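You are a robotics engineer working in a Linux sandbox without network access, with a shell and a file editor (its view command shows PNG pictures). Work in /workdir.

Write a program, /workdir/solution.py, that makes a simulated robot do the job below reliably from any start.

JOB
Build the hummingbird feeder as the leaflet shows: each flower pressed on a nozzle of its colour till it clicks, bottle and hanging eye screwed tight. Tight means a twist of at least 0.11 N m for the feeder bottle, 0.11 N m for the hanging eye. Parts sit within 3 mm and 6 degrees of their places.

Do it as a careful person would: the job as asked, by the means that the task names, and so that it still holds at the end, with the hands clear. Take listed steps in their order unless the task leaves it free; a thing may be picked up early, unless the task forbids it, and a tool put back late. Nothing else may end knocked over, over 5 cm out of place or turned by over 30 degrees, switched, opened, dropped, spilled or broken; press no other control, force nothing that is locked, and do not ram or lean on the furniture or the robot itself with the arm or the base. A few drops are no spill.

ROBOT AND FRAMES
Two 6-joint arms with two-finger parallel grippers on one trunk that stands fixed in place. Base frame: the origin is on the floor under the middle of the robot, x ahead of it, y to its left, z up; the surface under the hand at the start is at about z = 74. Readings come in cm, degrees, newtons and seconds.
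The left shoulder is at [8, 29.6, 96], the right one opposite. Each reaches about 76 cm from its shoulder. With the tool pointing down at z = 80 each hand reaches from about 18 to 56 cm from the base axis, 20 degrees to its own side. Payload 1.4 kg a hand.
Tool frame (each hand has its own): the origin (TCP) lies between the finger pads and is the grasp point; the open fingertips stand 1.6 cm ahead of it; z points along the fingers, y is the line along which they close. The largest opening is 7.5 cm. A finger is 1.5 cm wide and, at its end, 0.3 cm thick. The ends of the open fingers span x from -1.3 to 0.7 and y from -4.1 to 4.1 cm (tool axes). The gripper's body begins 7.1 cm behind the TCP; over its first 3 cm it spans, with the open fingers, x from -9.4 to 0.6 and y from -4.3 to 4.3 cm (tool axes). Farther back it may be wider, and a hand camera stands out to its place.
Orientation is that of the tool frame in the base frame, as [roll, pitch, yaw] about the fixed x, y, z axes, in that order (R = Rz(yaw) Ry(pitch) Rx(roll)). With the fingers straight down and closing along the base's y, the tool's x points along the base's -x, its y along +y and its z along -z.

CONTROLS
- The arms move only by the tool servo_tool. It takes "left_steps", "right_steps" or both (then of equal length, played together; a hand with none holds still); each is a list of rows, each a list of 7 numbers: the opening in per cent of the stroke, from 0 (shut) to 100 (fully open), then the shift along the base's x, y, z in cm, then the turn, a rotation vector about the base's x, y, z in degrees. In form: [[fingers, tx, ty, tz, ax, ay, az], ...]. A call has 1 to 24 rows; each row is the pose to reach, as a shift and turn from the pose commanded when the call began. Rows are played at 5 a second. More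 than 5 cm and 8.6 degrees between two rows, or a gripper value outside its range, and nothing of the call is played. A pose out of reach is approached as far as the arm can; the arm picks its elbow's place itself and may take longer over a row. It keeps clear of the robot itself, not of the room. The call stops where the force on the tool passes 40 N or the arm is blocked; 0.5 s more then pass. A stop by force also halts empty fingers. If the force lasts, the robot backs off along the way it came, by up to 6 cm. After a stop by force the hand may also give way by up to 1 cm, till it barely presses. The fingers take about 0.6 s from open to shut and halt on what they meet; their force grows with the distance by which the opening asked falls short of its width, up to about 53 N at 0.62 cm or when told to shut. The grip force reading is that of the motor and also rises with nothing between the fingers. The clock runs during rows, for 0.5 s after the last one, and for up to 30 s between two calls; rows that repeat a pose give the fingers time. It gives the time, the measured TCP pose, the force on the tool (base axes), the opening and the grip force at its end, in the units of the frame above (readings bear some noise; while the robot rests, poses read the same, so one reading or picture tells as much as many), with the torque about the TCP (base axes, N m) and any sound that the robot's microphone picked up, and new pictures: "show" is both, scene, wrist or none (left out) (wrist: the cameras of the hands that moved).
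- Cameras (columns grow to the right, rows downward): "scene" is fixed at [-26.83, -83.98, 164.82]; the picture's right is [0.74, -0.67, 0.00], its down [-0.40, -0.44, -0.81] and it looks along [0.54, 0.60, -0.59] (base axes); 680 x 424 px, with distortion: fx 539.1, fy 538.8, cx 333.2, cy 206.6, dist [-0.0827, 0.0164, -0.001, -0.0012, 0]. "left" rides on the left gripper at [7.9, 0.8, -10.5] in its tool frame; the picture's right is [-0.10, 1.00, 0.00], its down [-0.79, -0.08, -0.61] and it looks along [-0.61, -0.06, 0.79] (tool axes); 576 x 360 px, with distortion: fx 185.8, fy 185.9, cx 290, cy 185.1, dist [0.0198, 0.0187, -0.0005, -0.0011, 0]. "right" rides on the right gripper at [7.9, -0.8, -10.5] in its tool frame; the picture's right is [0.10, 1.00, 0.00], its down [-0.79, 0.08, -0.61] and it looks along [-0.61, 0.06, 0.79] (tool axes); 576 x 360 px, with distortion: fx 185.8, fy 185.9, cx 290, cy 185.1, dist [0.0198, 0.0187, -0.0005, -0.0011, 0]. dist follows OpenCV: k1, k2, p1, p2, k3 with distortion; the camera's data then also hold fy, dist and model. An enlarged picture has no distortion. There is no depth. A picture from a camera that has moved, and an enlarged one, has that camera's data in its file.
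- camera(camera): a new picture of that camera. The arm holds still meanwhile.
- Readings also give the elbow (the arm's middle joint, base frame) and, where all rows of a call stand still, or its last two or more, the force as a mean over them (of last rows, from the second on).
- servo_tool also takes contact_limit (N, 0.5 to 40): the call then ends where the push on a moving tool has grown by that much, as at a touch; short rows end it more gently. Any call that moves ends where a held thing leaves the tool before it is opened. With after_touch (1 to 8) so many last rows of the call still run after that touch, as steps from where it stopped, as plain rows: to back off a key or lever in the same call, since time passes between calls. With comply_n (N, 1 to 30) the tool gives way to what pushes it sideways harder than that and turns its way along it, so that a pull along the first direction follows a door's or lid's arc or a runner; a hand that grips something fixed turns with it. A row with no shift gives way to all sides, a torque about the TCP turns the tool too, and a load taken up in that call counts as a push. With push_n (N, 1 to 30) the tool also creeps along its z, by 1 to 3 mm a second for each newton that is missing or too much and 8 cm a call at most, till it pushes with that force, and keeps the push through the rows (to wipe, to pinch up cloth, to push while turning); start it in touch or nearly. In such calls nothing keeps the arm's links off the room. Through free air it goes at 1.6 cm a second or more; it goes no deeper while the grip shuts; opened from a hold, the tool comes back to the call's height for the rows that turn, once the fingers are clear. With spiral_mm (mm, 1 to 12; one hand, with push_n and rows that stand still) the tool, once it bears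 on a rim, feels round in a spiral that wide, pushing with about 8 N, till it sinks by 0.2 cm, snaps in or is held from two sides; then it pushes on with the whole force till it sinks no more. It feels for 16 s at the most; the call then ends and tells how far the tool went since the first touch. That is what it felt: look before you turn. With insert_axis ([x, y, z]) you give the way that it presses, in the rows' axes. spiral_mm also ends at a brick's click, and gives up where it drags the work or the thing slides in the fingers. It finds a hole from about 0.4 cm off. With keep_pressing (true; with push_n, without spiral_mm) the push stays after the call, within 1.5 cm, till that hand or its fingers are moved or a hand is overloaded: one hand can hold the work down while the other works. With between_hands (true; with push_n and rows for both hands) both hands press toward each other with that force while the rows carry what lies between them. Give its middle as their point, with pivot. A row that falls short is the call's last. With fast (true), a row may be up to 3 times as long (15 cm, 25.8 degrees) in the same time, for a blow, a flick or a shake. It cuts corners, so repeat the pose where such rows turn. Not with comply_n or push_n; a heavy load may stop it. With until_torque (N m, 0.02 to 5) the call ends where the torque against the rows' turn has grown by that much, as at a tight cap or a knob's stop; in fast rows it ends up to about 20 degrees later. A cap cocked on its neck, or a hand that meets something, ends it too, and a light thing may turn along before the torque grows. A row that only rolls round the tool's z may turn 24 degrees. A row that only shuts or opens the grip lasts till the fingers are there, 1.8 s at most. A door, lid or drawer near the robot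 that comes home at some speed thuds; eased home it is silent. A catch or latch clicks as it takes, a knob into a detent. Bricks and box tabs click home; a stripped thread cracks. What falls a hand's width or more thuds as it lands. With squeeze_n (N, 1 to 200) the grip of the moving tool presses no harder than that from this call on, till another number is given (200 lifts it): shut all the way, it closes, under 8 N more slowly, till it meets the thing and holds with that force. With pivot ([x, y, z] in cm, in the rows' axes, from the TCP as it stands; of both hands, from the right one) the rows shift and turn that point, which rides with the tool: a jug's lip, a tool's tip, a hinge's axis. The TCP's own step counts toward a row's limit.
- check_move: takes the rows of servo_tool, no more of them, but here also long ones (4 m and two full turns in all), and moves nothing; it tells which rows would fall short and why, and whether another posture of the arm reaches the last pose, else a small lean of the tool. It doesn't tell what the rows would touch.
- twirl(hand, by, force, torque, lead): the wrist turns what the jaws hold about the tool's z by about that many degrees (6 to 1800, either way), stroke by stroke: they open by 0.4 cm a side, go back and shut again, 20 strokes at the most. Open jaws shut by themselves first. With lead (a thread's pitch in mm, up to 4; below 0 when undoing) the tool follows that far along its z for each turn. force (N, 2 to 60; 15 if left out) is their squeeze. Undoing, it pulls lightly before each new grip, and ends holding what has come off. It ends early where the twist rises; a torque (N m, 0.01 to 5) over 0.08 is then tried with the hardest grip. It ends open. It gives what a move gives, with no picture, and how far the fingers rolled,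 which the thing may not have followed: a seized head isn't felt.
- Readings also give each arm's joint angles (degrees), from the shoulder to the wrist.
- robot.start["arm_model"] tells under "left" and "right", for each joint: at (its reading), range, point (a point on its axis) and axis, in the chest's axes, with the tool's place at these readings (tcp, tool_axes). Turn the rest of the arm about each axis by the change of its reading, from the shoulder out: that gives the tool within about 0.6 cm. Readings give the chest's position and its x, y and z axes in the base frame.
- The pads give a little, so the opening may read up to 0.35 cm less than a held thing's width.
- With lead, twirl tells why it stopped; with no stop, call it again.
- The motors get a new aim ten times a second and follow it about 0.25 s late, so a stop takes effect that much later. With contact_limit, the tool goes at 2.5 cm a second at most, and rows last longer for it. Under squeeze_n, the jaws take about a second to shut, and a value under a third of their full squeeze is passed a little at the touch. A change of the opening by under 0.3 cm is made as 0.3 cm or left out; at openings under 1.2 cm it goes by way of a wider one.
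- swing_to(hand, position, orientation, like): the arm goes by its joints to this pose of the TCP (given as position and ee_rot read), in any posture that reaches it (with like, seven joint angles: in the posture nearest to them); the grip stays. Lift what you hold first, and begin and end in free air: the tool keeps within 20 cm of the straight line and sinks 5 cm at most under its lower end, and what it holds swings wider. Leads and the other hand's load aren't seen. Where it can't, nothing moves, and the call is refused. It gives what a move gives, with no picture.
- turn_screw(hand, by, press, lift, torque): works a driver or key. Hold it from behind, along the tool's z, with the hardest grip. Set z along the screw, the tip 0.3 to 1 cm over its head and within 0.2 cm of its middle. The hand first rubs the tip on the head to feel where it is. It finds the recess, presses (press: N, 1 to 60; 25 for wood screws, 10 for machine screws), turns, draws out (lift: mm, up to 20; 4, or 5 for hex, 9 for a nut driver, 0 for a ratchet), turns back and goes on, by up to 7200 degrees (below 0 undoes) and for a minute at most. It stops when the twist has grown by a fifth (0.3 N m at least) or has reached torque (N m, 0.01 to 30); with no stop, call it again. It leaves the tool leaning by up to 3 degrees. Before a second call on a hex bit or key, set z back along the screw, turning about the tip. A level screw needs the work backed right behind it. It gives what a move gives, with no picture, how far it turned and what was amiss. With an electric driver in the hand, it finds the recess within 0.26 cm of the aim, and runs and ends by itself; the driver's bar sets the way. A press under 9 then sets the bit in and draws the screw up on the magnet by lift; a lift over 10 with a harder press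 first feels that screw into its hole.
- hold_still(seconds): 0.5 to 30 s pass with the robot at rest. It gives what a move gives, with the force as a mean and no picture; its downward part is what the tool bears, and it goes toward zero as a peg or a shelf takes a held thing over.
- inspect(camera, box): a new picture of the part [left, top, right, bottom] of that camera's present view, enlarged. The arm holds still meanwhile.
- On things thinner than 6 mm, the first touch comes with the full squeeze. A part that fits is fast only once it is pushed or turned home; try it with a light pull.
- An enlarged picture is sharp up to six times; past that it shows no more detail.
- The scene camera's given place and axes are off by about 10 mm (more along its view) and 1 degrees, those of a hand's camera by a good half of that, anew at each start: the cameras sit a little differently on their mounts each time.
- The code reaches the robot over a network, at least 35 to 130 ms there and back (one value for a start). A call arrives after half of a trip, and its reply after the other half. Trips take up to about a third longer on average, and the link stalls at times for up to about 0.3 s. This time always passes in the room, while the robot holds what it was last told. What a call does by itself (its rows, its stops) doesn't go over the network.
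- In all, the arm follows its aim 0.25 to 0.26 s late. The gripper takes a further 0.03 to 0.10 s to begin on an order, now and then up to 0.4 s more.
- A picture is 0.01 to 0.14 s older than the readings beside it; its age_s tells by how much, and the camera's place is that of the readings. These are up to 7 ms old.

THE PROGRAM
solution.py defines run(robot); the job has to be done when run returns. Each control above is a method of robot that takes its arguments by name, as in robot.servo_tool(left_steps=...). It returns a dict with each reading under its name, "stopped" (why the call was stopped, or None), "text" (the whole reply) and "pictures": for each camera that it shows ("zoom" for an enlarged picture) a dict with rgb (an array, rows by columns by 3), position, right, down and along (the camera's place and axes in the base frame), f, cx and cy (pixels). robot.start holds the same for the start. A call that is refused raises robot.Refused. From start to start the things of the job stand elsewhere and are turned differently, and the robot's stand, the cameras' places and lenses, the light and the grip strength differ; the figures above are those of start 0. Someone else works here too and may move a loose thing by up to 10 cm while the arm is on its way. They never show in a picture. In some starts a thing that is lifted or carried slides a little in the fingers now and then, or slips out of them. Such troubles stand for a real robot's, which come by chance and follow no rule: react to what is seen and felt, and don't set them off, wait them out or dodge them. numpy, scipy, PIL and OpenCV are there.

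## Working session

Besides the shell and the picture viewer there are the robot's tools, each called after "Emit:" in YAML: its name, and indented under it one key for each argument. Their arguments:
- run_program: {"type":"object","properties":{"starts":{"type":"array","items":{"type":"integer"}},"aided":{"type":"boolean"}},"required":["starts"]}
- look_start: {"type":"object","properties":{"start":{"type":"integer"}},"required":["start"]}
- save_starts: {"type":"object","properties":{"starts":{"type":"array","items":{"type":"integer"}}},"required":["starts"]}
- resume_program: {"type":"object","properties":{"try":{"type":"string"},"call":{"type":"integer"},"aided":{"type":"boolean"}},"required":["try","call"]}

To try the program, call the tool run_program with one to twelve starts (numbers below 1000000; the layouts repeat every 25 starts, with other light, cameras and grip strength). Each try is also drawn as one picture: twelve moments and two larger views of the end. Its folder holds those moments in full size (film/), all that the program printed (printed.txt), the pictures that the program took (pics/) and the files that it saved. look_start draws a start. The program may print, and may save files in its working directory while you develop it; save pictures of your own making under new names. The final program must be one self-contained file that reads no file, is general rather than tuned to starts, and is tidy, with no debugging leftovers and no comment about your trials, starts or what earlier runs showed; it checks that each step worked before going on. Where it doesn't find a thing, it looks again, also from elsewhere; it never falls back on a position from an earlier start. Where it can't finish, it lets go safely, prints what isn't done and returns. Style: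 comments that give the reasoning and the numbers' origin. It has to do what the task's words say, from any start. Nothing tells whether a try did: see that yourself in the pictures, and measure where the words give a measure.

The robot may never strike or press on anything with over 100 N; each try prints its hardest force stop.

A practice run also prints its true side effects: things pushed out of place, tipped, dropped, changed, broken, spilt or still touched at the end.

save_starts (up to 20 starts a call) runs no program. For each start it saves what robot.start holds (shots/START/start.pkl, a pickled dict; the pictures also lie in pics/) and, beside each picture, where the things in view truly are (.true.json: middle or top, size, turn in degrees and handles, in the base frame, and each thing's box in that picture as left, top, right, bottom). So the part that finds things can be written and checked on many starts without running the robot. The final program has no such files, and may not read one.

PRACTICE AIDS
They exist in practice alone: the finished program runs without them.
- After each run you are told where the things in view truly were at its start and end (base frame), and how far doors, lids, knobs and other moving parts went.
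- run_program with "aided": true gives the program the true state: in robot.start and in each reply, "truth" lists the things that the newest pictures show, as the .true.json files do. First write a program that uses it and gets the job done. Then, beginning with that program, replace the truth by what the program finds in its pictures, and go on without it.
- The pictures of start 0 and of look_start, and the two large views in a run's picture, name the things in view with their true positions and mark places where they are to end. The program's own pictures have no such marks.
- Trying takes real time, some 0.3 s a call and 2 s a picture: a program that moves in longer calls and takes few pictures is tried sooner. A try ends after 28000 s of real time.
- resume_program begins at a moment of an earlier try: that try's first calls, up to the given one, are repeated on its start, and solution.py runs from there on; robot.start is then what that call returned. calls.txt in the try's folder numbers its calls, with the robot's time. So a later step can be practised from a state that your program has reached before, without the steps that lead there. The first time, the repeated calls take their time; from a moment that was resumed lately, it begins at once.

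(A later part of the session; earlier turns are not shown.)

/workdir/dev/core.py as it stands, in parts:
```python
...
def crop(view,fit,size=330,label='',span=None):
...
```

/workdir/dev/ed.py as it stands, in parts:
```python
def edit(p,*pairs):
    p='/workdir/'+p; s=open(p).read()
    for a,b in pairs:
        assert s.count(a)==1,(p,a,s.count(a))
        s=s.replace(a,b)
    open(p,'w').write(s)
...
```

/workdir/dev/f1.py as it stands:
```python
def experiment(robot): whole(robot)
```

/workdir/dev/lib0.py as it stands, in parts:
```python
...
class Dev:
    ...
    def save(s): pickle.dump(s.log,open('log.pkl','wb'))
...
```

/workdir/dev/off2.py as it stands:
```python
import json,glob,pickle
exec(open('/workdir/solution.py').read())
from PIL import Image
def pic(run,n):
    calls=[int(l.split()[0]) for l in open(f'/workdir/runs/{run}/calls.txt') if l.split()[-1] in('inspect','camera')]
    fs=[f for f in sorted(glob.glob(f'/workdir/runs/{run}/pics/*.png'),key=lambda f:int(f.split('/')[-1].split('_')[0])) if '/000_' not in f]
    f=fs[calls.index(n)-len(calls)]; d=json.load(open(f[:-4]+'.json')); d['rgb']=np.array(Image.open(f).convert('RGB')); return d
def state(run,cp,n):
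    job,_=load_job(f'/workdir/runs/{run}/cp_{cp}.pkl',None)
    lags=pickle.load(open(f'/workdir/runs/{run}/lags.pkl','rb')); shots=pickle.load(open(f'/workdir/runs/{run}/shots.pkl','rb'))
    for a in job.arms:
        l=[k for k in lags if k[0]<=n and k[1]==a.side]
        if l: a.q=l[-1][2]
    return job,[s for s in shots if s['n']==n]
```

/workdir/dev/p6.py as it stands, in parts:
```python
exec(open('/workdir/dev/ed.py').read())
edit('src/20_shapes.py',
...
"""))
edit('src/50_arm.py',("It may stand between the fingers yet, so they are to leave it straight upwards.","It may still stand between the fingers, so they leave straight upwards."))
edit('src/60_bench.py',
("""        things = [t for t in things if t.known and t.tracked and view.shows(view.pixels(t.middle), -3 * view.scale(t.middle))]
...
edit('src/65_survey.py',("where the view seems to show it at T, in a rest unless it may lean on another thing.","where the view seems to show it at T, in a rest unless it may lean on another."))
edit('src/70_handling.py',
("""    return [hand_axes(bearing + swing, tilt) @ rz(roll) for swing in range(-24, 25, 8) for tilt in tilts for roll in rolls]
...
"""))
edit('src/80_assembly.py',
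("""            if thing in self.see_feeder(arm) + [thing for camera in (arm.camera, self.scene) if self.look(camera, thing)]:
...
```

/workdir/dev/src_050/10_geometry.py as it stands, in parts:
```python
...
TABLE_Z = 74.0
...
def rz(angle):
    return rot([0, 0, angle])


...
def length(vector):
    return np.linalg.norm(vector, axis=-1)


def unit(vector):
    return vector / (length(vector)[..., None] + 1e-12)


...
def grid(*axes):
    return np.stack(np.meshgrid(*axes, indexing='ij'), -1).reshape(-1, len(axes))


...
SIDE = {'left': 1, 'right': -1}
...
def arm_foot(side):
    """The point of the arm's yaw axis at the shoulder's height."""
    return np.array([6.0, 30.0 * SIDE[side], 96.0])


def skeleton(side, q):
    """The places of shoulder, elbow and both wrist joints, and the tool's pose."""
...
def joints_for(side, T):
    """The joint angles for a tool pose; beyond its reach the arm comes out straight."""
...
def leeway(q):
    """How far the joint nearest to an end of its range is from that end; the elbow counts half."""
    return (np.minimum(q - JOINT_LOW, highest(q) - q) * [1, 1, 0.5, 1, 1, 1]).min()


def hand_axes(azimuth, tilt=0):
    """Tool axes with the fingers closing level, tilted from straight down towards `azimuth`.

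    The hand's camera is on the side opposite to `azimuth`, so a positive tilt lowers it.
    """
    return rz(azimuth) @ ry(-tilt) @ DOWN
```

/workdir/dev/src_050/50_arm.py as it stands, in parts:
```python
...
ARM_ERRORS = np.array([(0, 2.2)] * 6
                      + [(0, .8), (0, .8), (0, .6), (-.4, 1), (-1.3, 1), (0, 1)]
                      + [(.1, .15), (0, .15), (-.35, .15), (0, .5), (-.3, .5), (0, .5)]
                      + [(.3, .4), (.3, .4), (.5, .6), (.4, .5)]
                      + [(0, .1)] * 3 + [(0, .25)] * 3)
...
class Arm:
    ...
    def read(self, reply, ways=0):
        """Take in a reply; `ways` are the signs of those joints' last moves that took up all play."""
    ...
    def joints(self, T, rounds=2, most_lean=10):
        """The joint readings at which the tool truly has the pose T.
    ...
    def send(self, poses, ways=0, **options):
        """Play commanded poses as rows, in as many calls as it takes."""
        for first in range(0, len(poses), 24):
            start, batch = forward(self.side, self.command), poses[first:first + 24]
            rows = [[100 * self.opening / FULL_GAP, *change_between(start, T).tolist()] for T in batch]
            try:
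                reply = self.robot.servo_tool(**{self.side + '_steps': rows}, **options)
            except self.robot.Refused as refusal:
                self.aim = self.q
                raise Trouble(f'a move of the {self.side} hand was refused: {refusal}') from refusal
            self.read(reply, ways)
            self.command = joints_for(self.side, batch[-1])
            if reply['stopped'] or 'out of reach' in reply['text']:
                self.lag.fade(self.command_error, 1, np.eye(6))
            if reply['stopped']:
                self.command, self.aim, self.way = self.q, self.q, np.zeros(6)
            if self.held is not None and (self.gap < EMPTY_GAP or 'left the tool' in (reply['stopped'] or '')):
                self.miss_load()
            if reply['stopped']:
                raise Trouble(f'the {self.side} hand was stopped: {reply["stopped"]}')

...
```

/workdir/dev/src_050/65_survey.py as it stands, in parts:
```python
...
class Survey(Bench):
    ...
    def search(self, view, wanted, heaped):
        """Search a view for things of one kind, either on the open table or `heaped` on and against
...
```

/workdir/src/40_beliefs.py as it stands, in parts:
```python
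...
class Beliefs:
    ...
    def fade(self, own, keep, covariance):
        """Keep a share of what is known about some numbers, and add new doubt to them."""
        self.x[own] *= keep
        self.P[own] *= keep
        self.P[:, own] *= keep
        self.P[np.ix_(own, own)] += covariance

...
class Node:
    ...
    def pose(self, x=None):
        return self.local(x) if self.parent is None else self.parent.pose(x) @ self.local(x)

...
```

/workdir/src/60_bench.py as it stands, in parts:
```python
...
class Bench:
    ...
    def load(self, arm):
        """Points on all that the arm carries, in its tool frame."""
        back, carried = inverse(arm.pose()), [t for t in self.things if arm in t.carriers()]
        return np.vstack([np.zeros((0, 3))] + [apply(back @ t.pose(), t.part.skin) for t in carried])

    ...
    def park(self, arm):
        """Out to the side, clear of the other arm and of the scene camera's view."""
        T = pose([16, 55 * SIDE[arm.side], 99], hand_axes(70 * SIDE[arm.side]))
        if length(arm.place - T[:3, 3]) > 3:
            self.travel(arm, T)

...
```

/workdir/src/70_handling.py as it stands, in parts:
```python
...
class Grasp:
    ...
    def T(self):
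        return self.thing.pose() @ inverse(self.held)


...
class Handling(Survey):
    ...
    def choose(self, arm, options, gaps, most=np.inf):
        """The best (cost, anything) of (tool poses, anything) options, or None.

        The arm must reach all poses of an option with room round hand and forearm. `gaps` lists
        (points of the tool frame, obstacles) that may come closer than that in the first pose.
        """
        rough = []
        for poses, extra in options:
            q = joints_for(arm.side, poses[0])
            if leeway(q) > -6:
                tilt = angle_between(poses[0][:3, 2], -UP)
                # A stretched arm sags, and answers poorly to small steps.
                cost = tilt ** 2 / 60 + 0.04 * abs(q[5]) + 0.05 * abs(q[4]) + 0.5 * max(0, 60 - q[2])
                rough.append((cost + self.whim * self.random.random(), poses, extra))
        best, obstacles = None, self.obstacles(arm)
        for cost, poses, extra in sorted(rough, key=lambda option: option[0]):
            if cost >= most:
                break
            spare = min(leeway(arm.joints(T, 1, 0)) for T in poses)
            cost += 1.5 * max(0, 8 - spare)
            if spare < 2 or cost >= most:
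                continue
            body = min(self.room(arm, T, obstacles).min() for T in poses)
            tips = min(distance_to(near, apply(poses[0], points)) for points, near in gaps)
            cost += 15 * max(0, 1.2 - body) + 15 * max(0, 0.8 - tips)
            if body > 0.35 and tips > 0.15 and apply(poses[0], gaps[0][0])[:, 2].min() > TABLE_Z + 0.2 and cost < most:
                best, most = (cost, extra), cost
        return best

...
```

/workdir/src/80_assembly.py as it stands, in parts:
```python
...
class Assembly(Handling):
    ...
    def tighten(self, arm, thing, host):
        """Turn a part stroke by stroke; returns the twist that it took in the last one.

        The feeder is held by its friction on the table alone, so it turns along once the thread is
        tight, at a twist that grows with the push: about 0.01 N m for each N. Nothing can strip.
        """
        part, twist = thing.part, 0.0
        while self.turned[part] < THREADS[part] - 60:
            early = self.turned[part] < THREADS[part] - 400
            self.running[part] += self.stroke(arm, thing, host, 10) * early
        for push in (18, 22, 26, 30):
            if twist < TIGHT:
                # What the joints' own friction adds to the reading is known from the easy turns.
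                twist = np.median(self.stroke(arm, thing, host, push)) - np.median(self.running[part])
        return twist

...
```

```bash
cd /workdir; cat > /tmp/e.py <<'E'
exec(open('/workdir/dev/ed.py').read())
edit('src/50_arm.py',('''                self.command, self.aim, self.way = self.q, self.q, np.zeros(6)
''','''                self.command, self.aim, self.way = self.q, self.q, np.zeros(6)
                # Whatever stopped the arm may also hold it further off its readings than usual.
                self.beliefs.fade(self.own[22:], 1, np.diag(5 * ARM_ERRORS[22:, 1]) ** 2)
'''))
edit('src/70_handling.py',('''            spare = min(leeway(arm.joints(T, 1, 0)) for T in poses)
            cost += 1.5 * max(0, 8 - spare)
''','''            joints = np.array([arm.joints(T, 1, 0) for T in poses])
            spare = min(map(leeway, joints))
            # With the elbow almost straight, its friction alone can read as a force that stops the arm.
            cost += 1.5 * max(0, 8 - spare) + max(0, 45 - joints[:, 2].min()) ** 2 / 6
'''))
E
python3 /tmp/e.py; grep -h "is tight" runs/050_*/printed.txt runs/055_*/log.txt runs/049_*/log.txt | awk '{print $2,$(NF-2)}' | sort | uniq -c | awk '{printf "%s %s x%s; ",$2,$3,$1}'; echo; grep -h "stroke right" runs/055_start1[24]/log.txt | cut -c1-200 | head -40
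```

```text
bottle 0.15 x4; bottle 0.17 x2; bottle 0.18 x1; bottle 0.19 x4; bottle 0.20 x2; bottle 0.21 x1; bottle 0.22 x2; hanging 0.17 x3; hanging 0.18 x1; hanging 0.20 x2; hanging 0.21 x3; hanging 0.22 x2; hanging 0.23 x2; hanging 0.26 x1; 
  [419] stroke right bottle basin  push10 [0.09, 0.05, 0.09, 0.09, 0.11, 0.11] z89.07 217/0
  [433] stroke right bottle basin  push10 [0.08, 0.06, 0.1, 0.11, 0.07] z88.90 427/0
  [449] stroke right bottle basin  push10 [0.07, 0.06, 0.05, 0.1, 0.14, 0.11] z88.65 644/0
  [464] stroke right bottle basin  push10 [0.03, 0.07, 0.05, 0.09, 0.1, 0.09] z88.41 868/0
  [479] stroke right bottle basin  push18 [0.06, 0.23, 0.25, 0.27, 0.22, 0.33] z88.34 1092/0
  [622] stroke right hanging eye bottle  push10 [0.1, 0.13] z98.21 1092/49
  [649] stroke right hanging eye bottle  push10 [0.1, 0.05, 0.08, 0.03, 0.09] z97.81 1092/231
  [663] stroke right hanging eye bottle  push10 [0.03, 0.1, 0.11, 0.06, 0.1] z97.71 1092/413
  [677] stroke right hanging eye bottle  push10 [0.04, 0.12, 0.14, 0.09, 0.09] z97.45 1092/595
  [691] stroke right hanging eye bottle  push10 [0.07, 0.06, 0.06, 0.08, 0.05] z97.60 1092/770
  [705] stroke right hanging eye bottle  push10 [0.07, 0.07, 0.06, 0.09, 0.06] z97.20 1092/952
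  [728] stroke right hanging eye bottle  push10 [0.08, 0.03, 0.09, 0.15, 0.18] z97.35 1092/1134
  [742] stroke right hanging eye bottle  push18 [0.23, 0.26, 0.3, 0.25, 0.24] z96.94 1092/1316
  [402] stroke right bottle basin  push10 [0.12, 0.08, 0.09, 0.04, 0.05, 0.05] z89.22 217/0
  [419] stroke right bottle basin  push10 [0.08, 0.07, 0.05, 0.07, 0.08, 0.06] z89.04 441/0
  [435] stroke right bottle basin  push10 [0.1, 0.08, 0.08, 0.08, 0.02, 0.1] z88.82 665/0
  [452] stroke right bottle basin  push10 [0.08, 0.12, 0.07, 0.04, 0.09, 0.08] z88.50 889/0
  [468] stroke right bottle basin  push18 [0.31, 0.33, 0.28, 0.23, 0.24, 0.24] z88.44 1113/0
  [584] stroke right hanging eye bottle  push10 [0.04, 0.11, 0.04, 0.07, 0.03] z97.64 1113/210
  [599] stroke right hanging eye bottle  push10 [0.09, 0.07, 0.07, 0.08, 0.09] z97.97 1113/385
  [614] stroke right hanging eye bottle  push10 [0.08, 0.02, 0.08, 0.06, 0.08] z97.89 1113/567
  [629] stroke right hanging eye bottle  push10 [0.1, 0.11, 0.04, 0.09, 0.07] z97.28 1113/749
  [644] stroke right hanging eye bottle  push10 [0.06, 0.1, 0.1, 0.08, 0.06] z97.56 1113/924
  [659] stroke right hanging eye bottle  push10 [0.13, 0.08, 0.07, 0.1, 0.19] z97.03 1113/1106
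  [673] stroke right hanging eye bottle  push18 [0.34, 0.26, 0.27, 0.26, 0.24] z97.56 1113/1288
```

```bash
cd /workdir; ls runs/055_start12/film runs/055_start22/film; cat dev/h2.py | head -120
```

```text
runs/055_start12/film:
00_0s.png
01_50s.png
02_97s.png
03_142s.png
04_198s.png
05_280s.png
06_430s.png
07_593s.png
08_735s.png
09_859s.png
10_1068s.png
11_1192s.png

runs/055_start22/film:
00_0s.png
01_53s.png
02_93s.png
03_132s.png
04_194s.png
05_274s.png
06_422s.png
07_592s.png
08_773s.png
09_907s.png
10_1064s.png
11_1198s.png

# ---- whole-job harness
import io
class Pk(pickle.Pickler):
    def persistent_id(s,o):
        if isinstance(o,Tap): return ('tap',)
        if isinstance(o,Part): return ('g',next(k for k,v in globals().items() if v is o))
        if isinstance(o,type) and globals().get(o.__name__) is o and o.__name__!='Rotation': return ('g',o.__name__)
        if isinstance(o,np.ndarray):
            if o is STANDING: return ('g','STANDING')
            if o.ndim==3 and o.size>10000: return ('none',)
class Un(pickle.Unpickler):
    def persistent_load(s,p): return s.tap if p[0]=='tap' else None if p[0]=='none' else globals()[p[1]]
def save_job(job,tap,name,left):
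    with open(f'cp_{name.replace(" ","_")}.pkl','wb') as f: Pk(f).dump((job,tap.n,left))
def load_job(path,tap):
    u=Un(open(path,'rb')); u.tap=tap; job,n,left=u.load()
    if tap is not None: tap.n=n
    return job,left
def truth_of(tap,thing):
    c=[t for t in tap.truth or [] if true_part(t) is thing.part]
    return min(c,key=lambda t:length(thing.middle-t['centre'])) if c else None
def rel_err(tap,a,b):
    ta,tb=truth_of(tap,a),truth_of(tap,b)
    if not(ta and tb): return ''
    A,B=true_pose(ta),true_pose(tb)
    return f'err{(a.place-b.place)-(A[:3,3]-B[:3,3])} tilt{ta["tilt"]}'
def trace(cls,name,after=None):
    f=getattr(cls,name)
    def g(s,*a,**k):
        tap=s.robot; desc=' '.join(getattr(x,'name',None) or getattr(x,'side',None) or (f'{x.thing.name} slant{x.slant:.0f} tilt{angle_between(x.T[:3,2],-UP):.0f} at{x.T[:3,3].round().astype(int)}' if isinstance(x,Grasp) else '') for x in a)
        if after is None: print(f'  [{tap.n}] {name} {desc}')
        r=f(s,*a,**k)
        if after: print(f'  [{tap.n}] {name} {desc}',after(s,tap,r,*a))
        return r
    setattr(cls,name,g)
def instrument():
    for n in('pick','fetch','draw','pinch','recover','put_away','regrip'): trace(Assembly,n)
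    trace(Assembly,'close_on',lambda s,tap,r,arm,g:f'gap {arm.gap}')
    trace(Assembly,'carry',lambda s,tap,r,arm,g:f'q{arm.q.round().astype(int)} tilt{angle_between(arm.pose()[:3,2],-UP):.0f} slid{s.beliefs.x[arm.held.own]}')
    trace(Assembly,'align',lambda s,tap,r,arm,goal,seat,*a:f'off{s.offset(arm,goal,seat)} '+rel_err(tap,arm.held,goal.host))
    for n in('slip_on','press_on','touch_on'): trace(Assembly,n,lambda s,tap,r,arm,goal,seat,aim:f'{r} off{s.offset(arm,goal,seat)} F{tap.last[arm.side+"_force"]} '+(rel_err(tap,arm.held,goal.host) if arm.held.part in THREADS else ''))
    trace(Assembly,'tighten',lambda s,tap,r,*a:f'twist {r:.3f}')
    f0=Bench.turn_cover
    def tc(s,v):
        r=f0(s,v)
        if r: print('  cover turned',v.n)
        return r
    Bench.turn_cover=tc
    trace(Assembly,'height_of',lambda s,tap,r,arm,t:f'{r:.2f} '+rel_err(tap,t,t.parent))
    trace(Assembly,'shove',lambda s,tap,r,*a:f'{r} way{s.way_to_site()}')
    trace(Assembly,'tell_nozzles',lambda s,tap,r,*a:'')
    trace(Assembly,'set_down',lambda s,tap,r,*a:'')
    trace(Assembly,'stroke',lambda s,tap,r,arm,thing,host,push:f'push{push} {r} z{arm.place[2]:.2f} {s.turned[BOTTLE]}/{s.turned[EYE]}')
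def whole(robot,resume=None,stop=None,hook=None):
    tap=Tap(robot); install(tap); instrument()
    if resume: job,left=load_job(resume,tap)
    else: job=Assembly(tap); left=len(job.steps())
    if resume and not hasattr(job,'strip'): job.strip=(-35,40); job.nozzles_told=True
    if hook: hook(job,tap)
    steps=job.steps()[-left:]
    while steps:
        name=steps[0][0]; print('STEP',name,'call',tap.n,'clock',tap.clock)
        if not job.attempt(*steps[0]): break
        steps.pop(0); save_job(job,tap,name,len(steps)); print('DONE',name,'call',tap.n)
        if name.startswith('find') and tap.truth: compare(job,tap)
        if name==stop: break
    if not steps or name!=stop: job.clear_hands()
    job.picture(job.scene,apply(job.basin.pose(),grid([-9,9],[-9,9],[0,25])))
    print('END left:',[s[0] for s in steps],'calls',tap.n,'clock',tap.clock)
```

```bash
cd /workdir; cat > /tmp/e.py <<'E'
exec(open('/workdir/dev/ed.py').read())
edit('src/80_assembly.py',('for push in (18, 22, 26, 30):','for push in (20, 24, 27, 30):'))
E
python3 /tmp/e.py; python3 - <<'E'
from PIL import Image
import glob
ims=[]
for s in (12,14,16,19,22):
    f=sorted(glob.glob(f'/workdir/runs/055_start{s}/pics/*.png'),key=lambda f:int(f.split('/')[-1].split('_')[0]))[-1]
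    im=Image.open(f).convert('RGB'); w,h=im.size; ims.append(im.crop((w//2-150,0,w//2+150,h)))
W=Image.new('RGB',(300*5,ims[0].size[1]))
for i,im in enumerate(ims): W.paste(im,(300*i,0))
W.save('/workdir/pics/a.png')
E
```

```text
(no output)
```

View /workdir/pics/a.png

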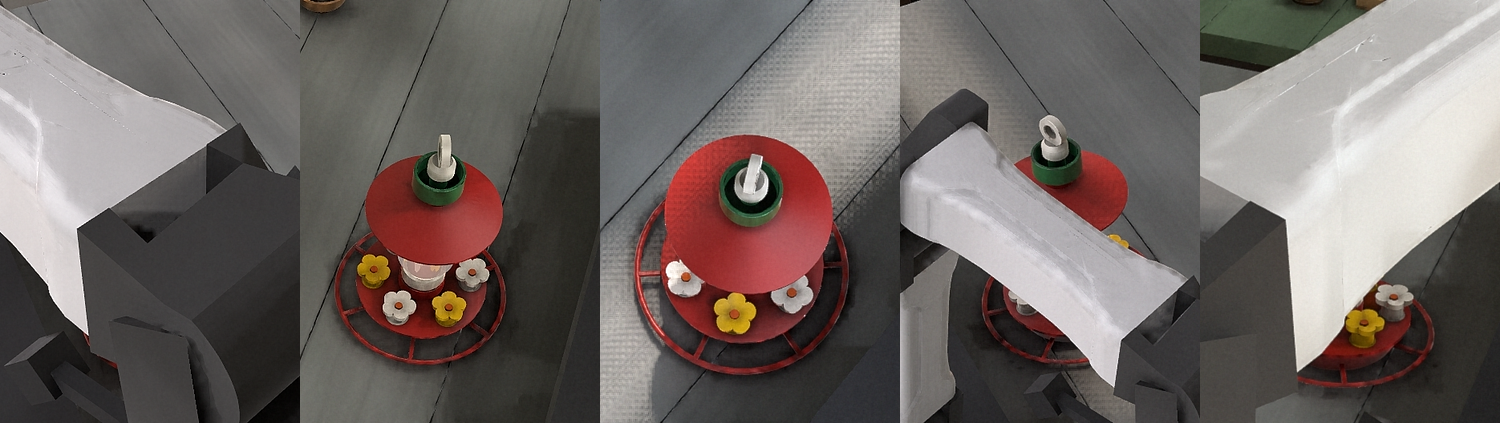

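```bash
cd /workdir; python3 - <<'E'
import glob,json,re
seen={}
for f in sorted(glob.glob('runs/*/pics/000_scene.json')+glob.glob('shots/*/pics/000_scene.json')):
    s=int(re.search(r'(?:start|shots/)(\d+)',f)[1]); d=json.load(open(f)); seen[s]=d
for s in sorted(seen,key=lambda s:(s%25,s)):
    d=seen[s]
    if s<25 or s%25 in(0,7): print(s,[round(v) for v in d['position']],[round(v,2) for v in d['along']],round(d.get('f',d.get('fx'))))
E
```

```text
0 [-27, -84, 165] [0.54, 0.6, -0.59] 539
25 [9, 82, 203] [0.28, -0.48, -0.83] 516
75 [21, 90, 150] [0.24, -0.67, -0.7] 459
100 [5, 65, 168] [0.38, -0.47, -0.8] 415
125 [-14, 109, 227] [0.34, -0.52, -0.78] 539
150 [28, -73, 153] [0.14, 0.69, -0.71] 408
175 [3, 55, 174] [0.38, -0.35, -0.86] 421
200 [-3, 112, 169] [0.38, -0.69, -0.62] 539
225 [28, 86, 158] [0.18, -0.62, -0.76] 444
250 [10, 84, 152] [0.38, -0.63, -0.67] 428
275 [7, 82, 153] [0.41, -0.61, -0.68] 436
300 [-12, 121, 217] [0.32, -0.58, -0.75] 539
325 [-7, 72, 203] [0.32, -0.44, -0.84] 536
350 [-5, -73, 192] [0.38, 0.51, -0.77] 511
375 [7, 47, 219] [0.2, -0.26, -0.94] 488
1 [37, 62, 165] [0.15, -0.56, -0.81] 399
2 [6, 88, 170] [0.33, -0.66, -0.68] 539
3 [36, -74, 145] [0.12, 0.76, -0.64] 467
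4 [23, -92, 194] [0.14, 0.61, -0.78] 498
5 [15, 84, 150] [0.32, -0.68, -0.66] 450
6 [28, -3, 187] [0.15, 0.06, -0.99] 458
7 [40, 68, 154] [0.11, -0.7, -0.7] 405
32 [34, 56, 164] [0.17, -0.6, -0.78] 406
82 [26, -78, 152] [0.25, 0.67, -0.7] 421
107 [40, 76, 142] [0.1, -0.79, -0.6] 433
132 [-7, 98, 216] [0.31, -0.59, -0.75] 539
157 [22, -79, 146] [0.27, 0.68, -0.68] 469
182 [30, 46, 167] [0.2, -0.49, -0.85] 358
207 [-5, -98, 168] [0.43, 0.63, -0.65] 539
232 [7, 110, 212] [0.25, -0.66, -0.71] 539
282 [26, 49, 168] [0.24, -0.54, -0.81] 415
307 [35, 57, 159] [0.17, -0.62, -0.76] 384
332 [38, 52, 165] [0.13, -0.57, -0.81] 374
382 [33, 56, 164] [0.18, -0.61, -0.77] 419
407 [37, 63, 159] [0.14, -0.66, -0.74] 398
8 [-36, -96, 212] [0.38, 0.56, -0.74] 539
9 [17, -75, 154] [0.37, 0.59, -0.72] 427
10 [15, -105, 154] [0.26, 0.8, -0.54] 539
11 [30, -78, 158] [0.2, 0.67, -0.72] 495
12 [11, -83, 147] [0.37, 0.67, -0.65] 470
13 [13, 45, 171] [0.24, -0.43, -0.87] 360
14 [23, 53, 168] [0.18, -0.48, -0.86] 413
15 [34, -102, 145] [0.05, 0.74, -0.67] 482
16 [5, 32, 213] [0.28, -0.32, -0.9] 539
17 [33, 77, 152] [0.14, -0.7, -0.7] 479
18 [30, -64, 166] [0.1, 0.51, -0.86] 398
19 [-13, -122, 203] [0.36, 0.64, -0.68] 539
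20 [30, -65, 151] [0.12, 0.67, -0.73] 454
21 [2, -80, 147] [0.36, 0.65, -0.67] 466
22 [6, 84, 145] [0.28, -0.73, -0.63] 539
23 [12, -67, 145] [0.42, 0.61, -0.67] 437
```

View /workdir/runs/055_start12/film.png

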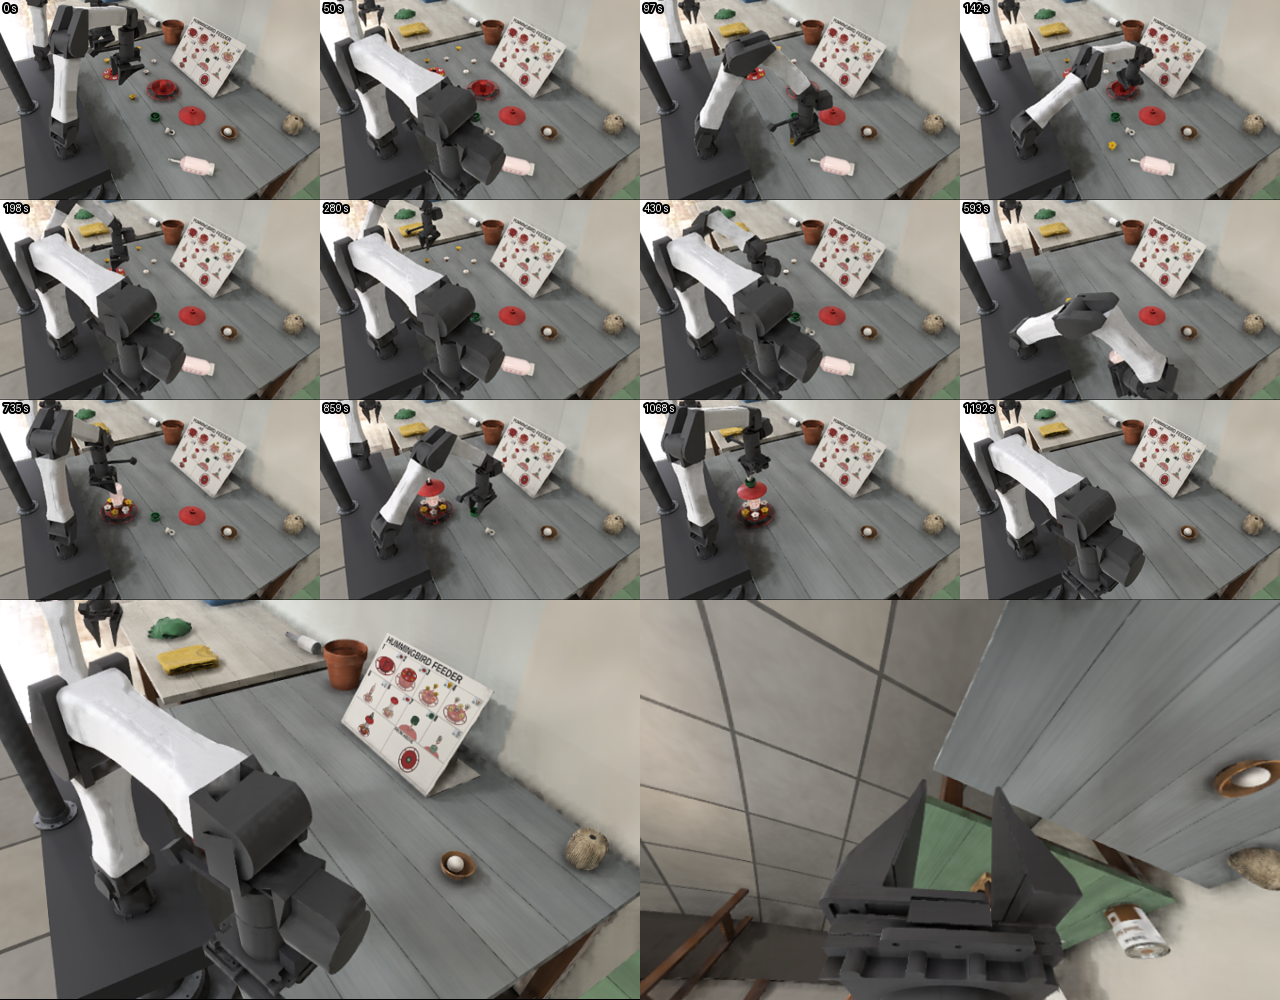

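```bash
cd /workdir; dev/mk f1.py; cat > /tmp/a.py <<'E'
exec(open('/workdir/dev/off2.py').read())
import re
seen={}
for f in sorted(glob.glob('runs/*/pics/000_scene.json')+glob.glob('shots/*/pics/000_scene.json')):
    s=int(re.search(r'(?:start|shots/)(\d+)',f)[1]); seen[s]=np.array(json.load(open(f))['position'])
table=grid(range(28,70,5),range(-45,46,5),[TABLE_Z]); site=grid([27,33,39],[-13,-7,-1],[76,90])
def hidden(side,T,c,pts):
    sights=unit(pts-c); chain=[*skeleton(side,joints_for(side,T))[0],T[:3,3]]
    points=np.vstack([np.linspace(a,b,5) for a,b in zip(chain,chain[1:])])-c
    return int(100*(length(np.cross(points[:,None],sights)).min(0)<5.5).mean())
C=[(y,27) for y in (30,45,60,70,85,100)]
print(C)
for s in sorted(seen):
    if s>24 and s%25 not in (0,): continue
    c=seen[s]; side='left' if c[1]>0 else 'right'; S=SIDE[side]
    Ts=[pose(arm_foot(side)*[1,1,0]+rz(y*S)@[d,0,99],hand_axes(y*S)) for y,d in C]
    print(s,c.round().astype(int),'table',[hidden(side,T,c,table) for T in Ts],'site',[hidden(side,T,c,site) for T in Ts])
E
python3 /tmp/a.py
```

```text
[(30, 27), (45, 27), (60, 27), (70, 27), (85, 27), (100, 27)]
0 [-27 -84 165] table [47, 54, 62, 69, 61, 45] site [77, 83, 83, 88, 100, 94]
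1 [ 37  62 165] table [9, 1, 0, 0, 0, 0] site [0, 0, 0, 0, 0, 0]
2 [  6  88 170] table [45, 40, 24, 11, 0, 0] site [88, 61, 27, 5, 0, 0]
3 [ 36 -74 145] table [29, 2, 0, 0, 0, 0] site [100, 22, 0, 0, 0, 0]
4 [ 23 -92 194] table [17, 9, 1, 0, 0, 0] site [55, 5, 0, 0, 0, 0]
5 [ 15  84 150] table [60, 68, 33, 9, 0, 0] site [61, 100, 66, 16, 0, 0]
6 [ 28  -3 187] table [0, 0, 0, 0, 0, 0] site [0, 0, 0, 0, 0, 0]
7 [ 40  68 154] table [9, 0, 0, 0, 0, 0] site [5, 0, 0, 0, 0, 0]
8 [-36 -96 212] table [33, 34, 31, 25, 19, 9] site [83, 77, 66, 61, 50, 38]
9 [ 17 -75 154] table [56, 40, 15, 2, 0, 0] site [83, 88, 27, 0, 0, 0]
10 [  15 -105  154] table [43, 49, 30, 9, 0, 0] site [50, 83, 88, 33, 0, 0]
11 [ 30 -78 158] table [29, 12, 0, 0, 0, 0] site [100, 38, 0, 0, 0, 0]
12 [ 11 -83 147] table [57, 73, 61, 29, 0, 0] site [16, 61, 100, 77, 0, 0]
13 [ 13  45 171] table [18, 5, 0, 0, 0, 0] site [0, 0, 0, 0, 0, 0]
14 [ 23  53 168] table [18, 4, 0, 0, 0, 0] site [0, 0, 0, 0, 0, 0]
15 [  34 -102  145] table [25, 13, 0, 0, 0, 0] site [83, 50, 0, 0, 0, 0]
16 [  5  32 213] table [5, 1, 0, 0, 0, 0] site [0, 0, 0, 0, 0, 0]
17 [ 33  77 152] table [28, 8, 0, 0, 0, 0] site [83, 5, 0, 0, 0, 0]
18 [ 30 -64 166] table [15, 4, 0, 0, 0, 0] site [16, 0, 0, 0, 0, 0]
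19 [ -13 -122  203] table [37, 34, 26, 18, 4, 0] site [50, 77, 77, 55, 16, 0]
20 [ 30 -65 151] table [29, 9, 0, 0, 0, 0] site [88, 0, 0, 0, 0, 0]
21 [  2 -80 147] table [54, 69, 83, 74, 25, 0] site [11, 38, 72, 100, 55, 0]
22 [  6  84 145] table [46, 64, 78, 64, 11, 0] site [38, 55, 94, 100, 22, 0]
23 [ 12 -67 145] table [74, 80, 47, 18, 0, 0] site [61, 100, 83, 22, 0, 0]
25 [  9  82 203] table [20, 15, 6, 1, 0, 0] site [0, 0, 0, 0, 0, 0]
75 [ 21  90 150] table [54, 49, 14, 0, 0, 0] site [72, 100, 38, 0, 0, 0]
100 [  5  65 168] table [38, 32, 16, 5, 0, 0] site [27, 5, 0, 0, 0, 0]
125 [-14 109 227] table [25, 22, 16, 10, 0, 0] site [22, 5, 5, 0, 0, 0]
150 [ 28 -73 153] table [36, 16, 0, 0, 0, 0] site [100, 44, 0, 0, 0, 0]
175 [  3  55 174] table [32, 19, 8, 2, 0, 0] site [0, 0, 0, 0, 0, 0]
200 [ -3 112 169] table [50, 57, 47, 34, 8, 0] site [50, 61, 88, 77, 16, 0]
225 [ 28  86 158] table [38, 17, 0, 0, 0, 0] site [94, 44, 0, 0, 0, 0]
250 [ 10  84 152] table [62, 69, 45, 20, 0, 0] site [61, 100, 72, 27, 0, 0]
275 [  7  82 153] table [64, 70, 54, 30, 0, 0] site [72, 100, 77, 44, 0, 0]
300 [-12 121 217] table [29, 26, 19, 12, 0, 0] site [50, 33, 16, 5, 0, 0]
325 [ -7  72 203] table [24, 21, 11, 5, 0, 0] site [0, 0, 0, 0, 0, 0]
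350 [ -5 -73 192] table [29, 27, 15, 8, 0, 0] site [50, 27, 11, 5, 0, 0]
375 [  7  47 219] table [10, 3, 0, 0, 0, 0] site [0, 0, 0, 0, 0, 0]
```

```bash
cd /workdir; python3 - <<'E'
exec(open('/workdir/dev/off2.py').read())
import re
seen={}
for f in sorted(glob.glob('runs/*/pics/000_scene.json')+glob.glob('shots/*/pics/000_scene.json')):
    s=int(re.search(r'(?:start|shots/)(\d+)',f)[1]); seen[s]=f
for d in (22,24,26,27):
    T=pose(arm_foot('right')*[1,1,0]+rz(-100)@[d,0,99],hand_axes(-100)); q=joints_for('right',T); print(d,q.round(),leeway(q))
ims=[Image.open(seen[s][:-5]+'.png').convert('RGB').resize((510,318)) for s in (6,13,16,8,19,14,18,1,175)]
W=Image.new('RGB',(510*3,318*3))
for i,im in enumerate(ims): W.paste(im,(510*(i%3),318*(i//3)))
W.save('/workdir/pics/a.png')
E
```

```text
22 [-100.   -2.  104.   78.   -0.   -0.] 10.0
24 [-100.    3.  100.   78.   -0.   -0.] 10.0
26 [-100.    7.   95.   78.   -0.   -0.] 9.890184328146887
27 [-100.    9.   92.   78.   -0.   -0.] 9.567491866594764
```

View /workdir/pics/a.png

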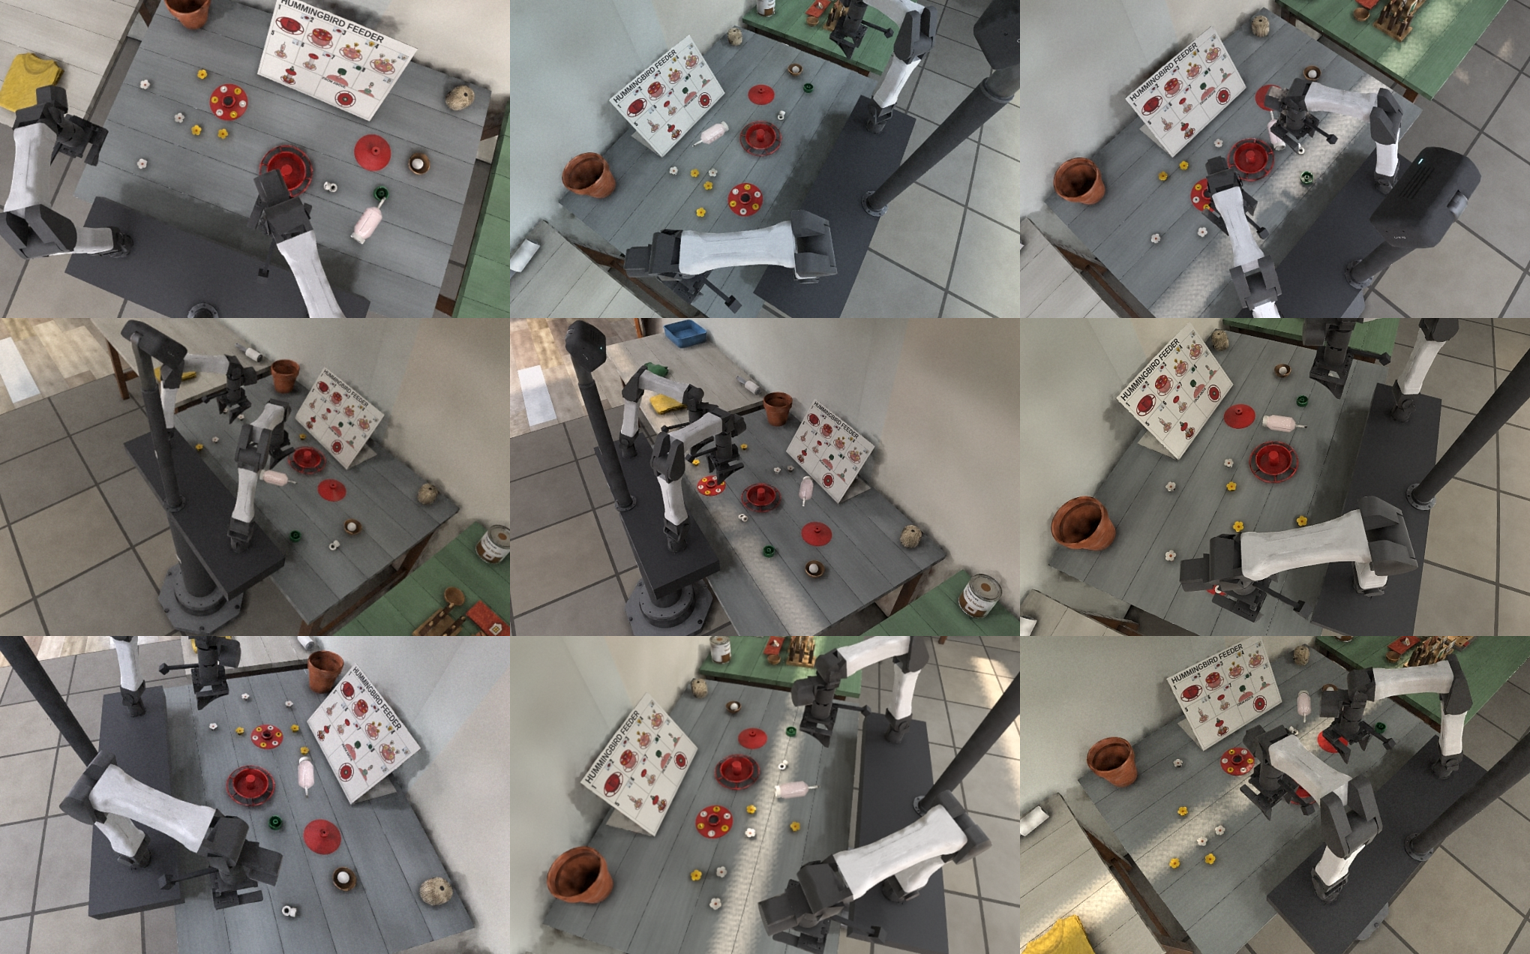

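```bash
cd /workdir; cat > /tmp/e.py <<'E'
exec(open('/workdir/dev/ed.py').read())
edit('src/60_bench.py',('''        """Out to the side, clear of the other arm and of the scene camera's view."""
        T = pose([16, 55 * SIDE[arm.side], 99], hand_axes(70 * SIDE[arm.side]))
''','''        """Out to the side and a little back, clear of the other arm and of the scene camera's view."""
        T = pose([2, 53.5 * SIDE[arm.side], 99], hand_axes(100 * SIDE[arm.side]))
'''))
E
python3 /tmp/e.py; dev/mk f1.py
```

```text
(no output)
```

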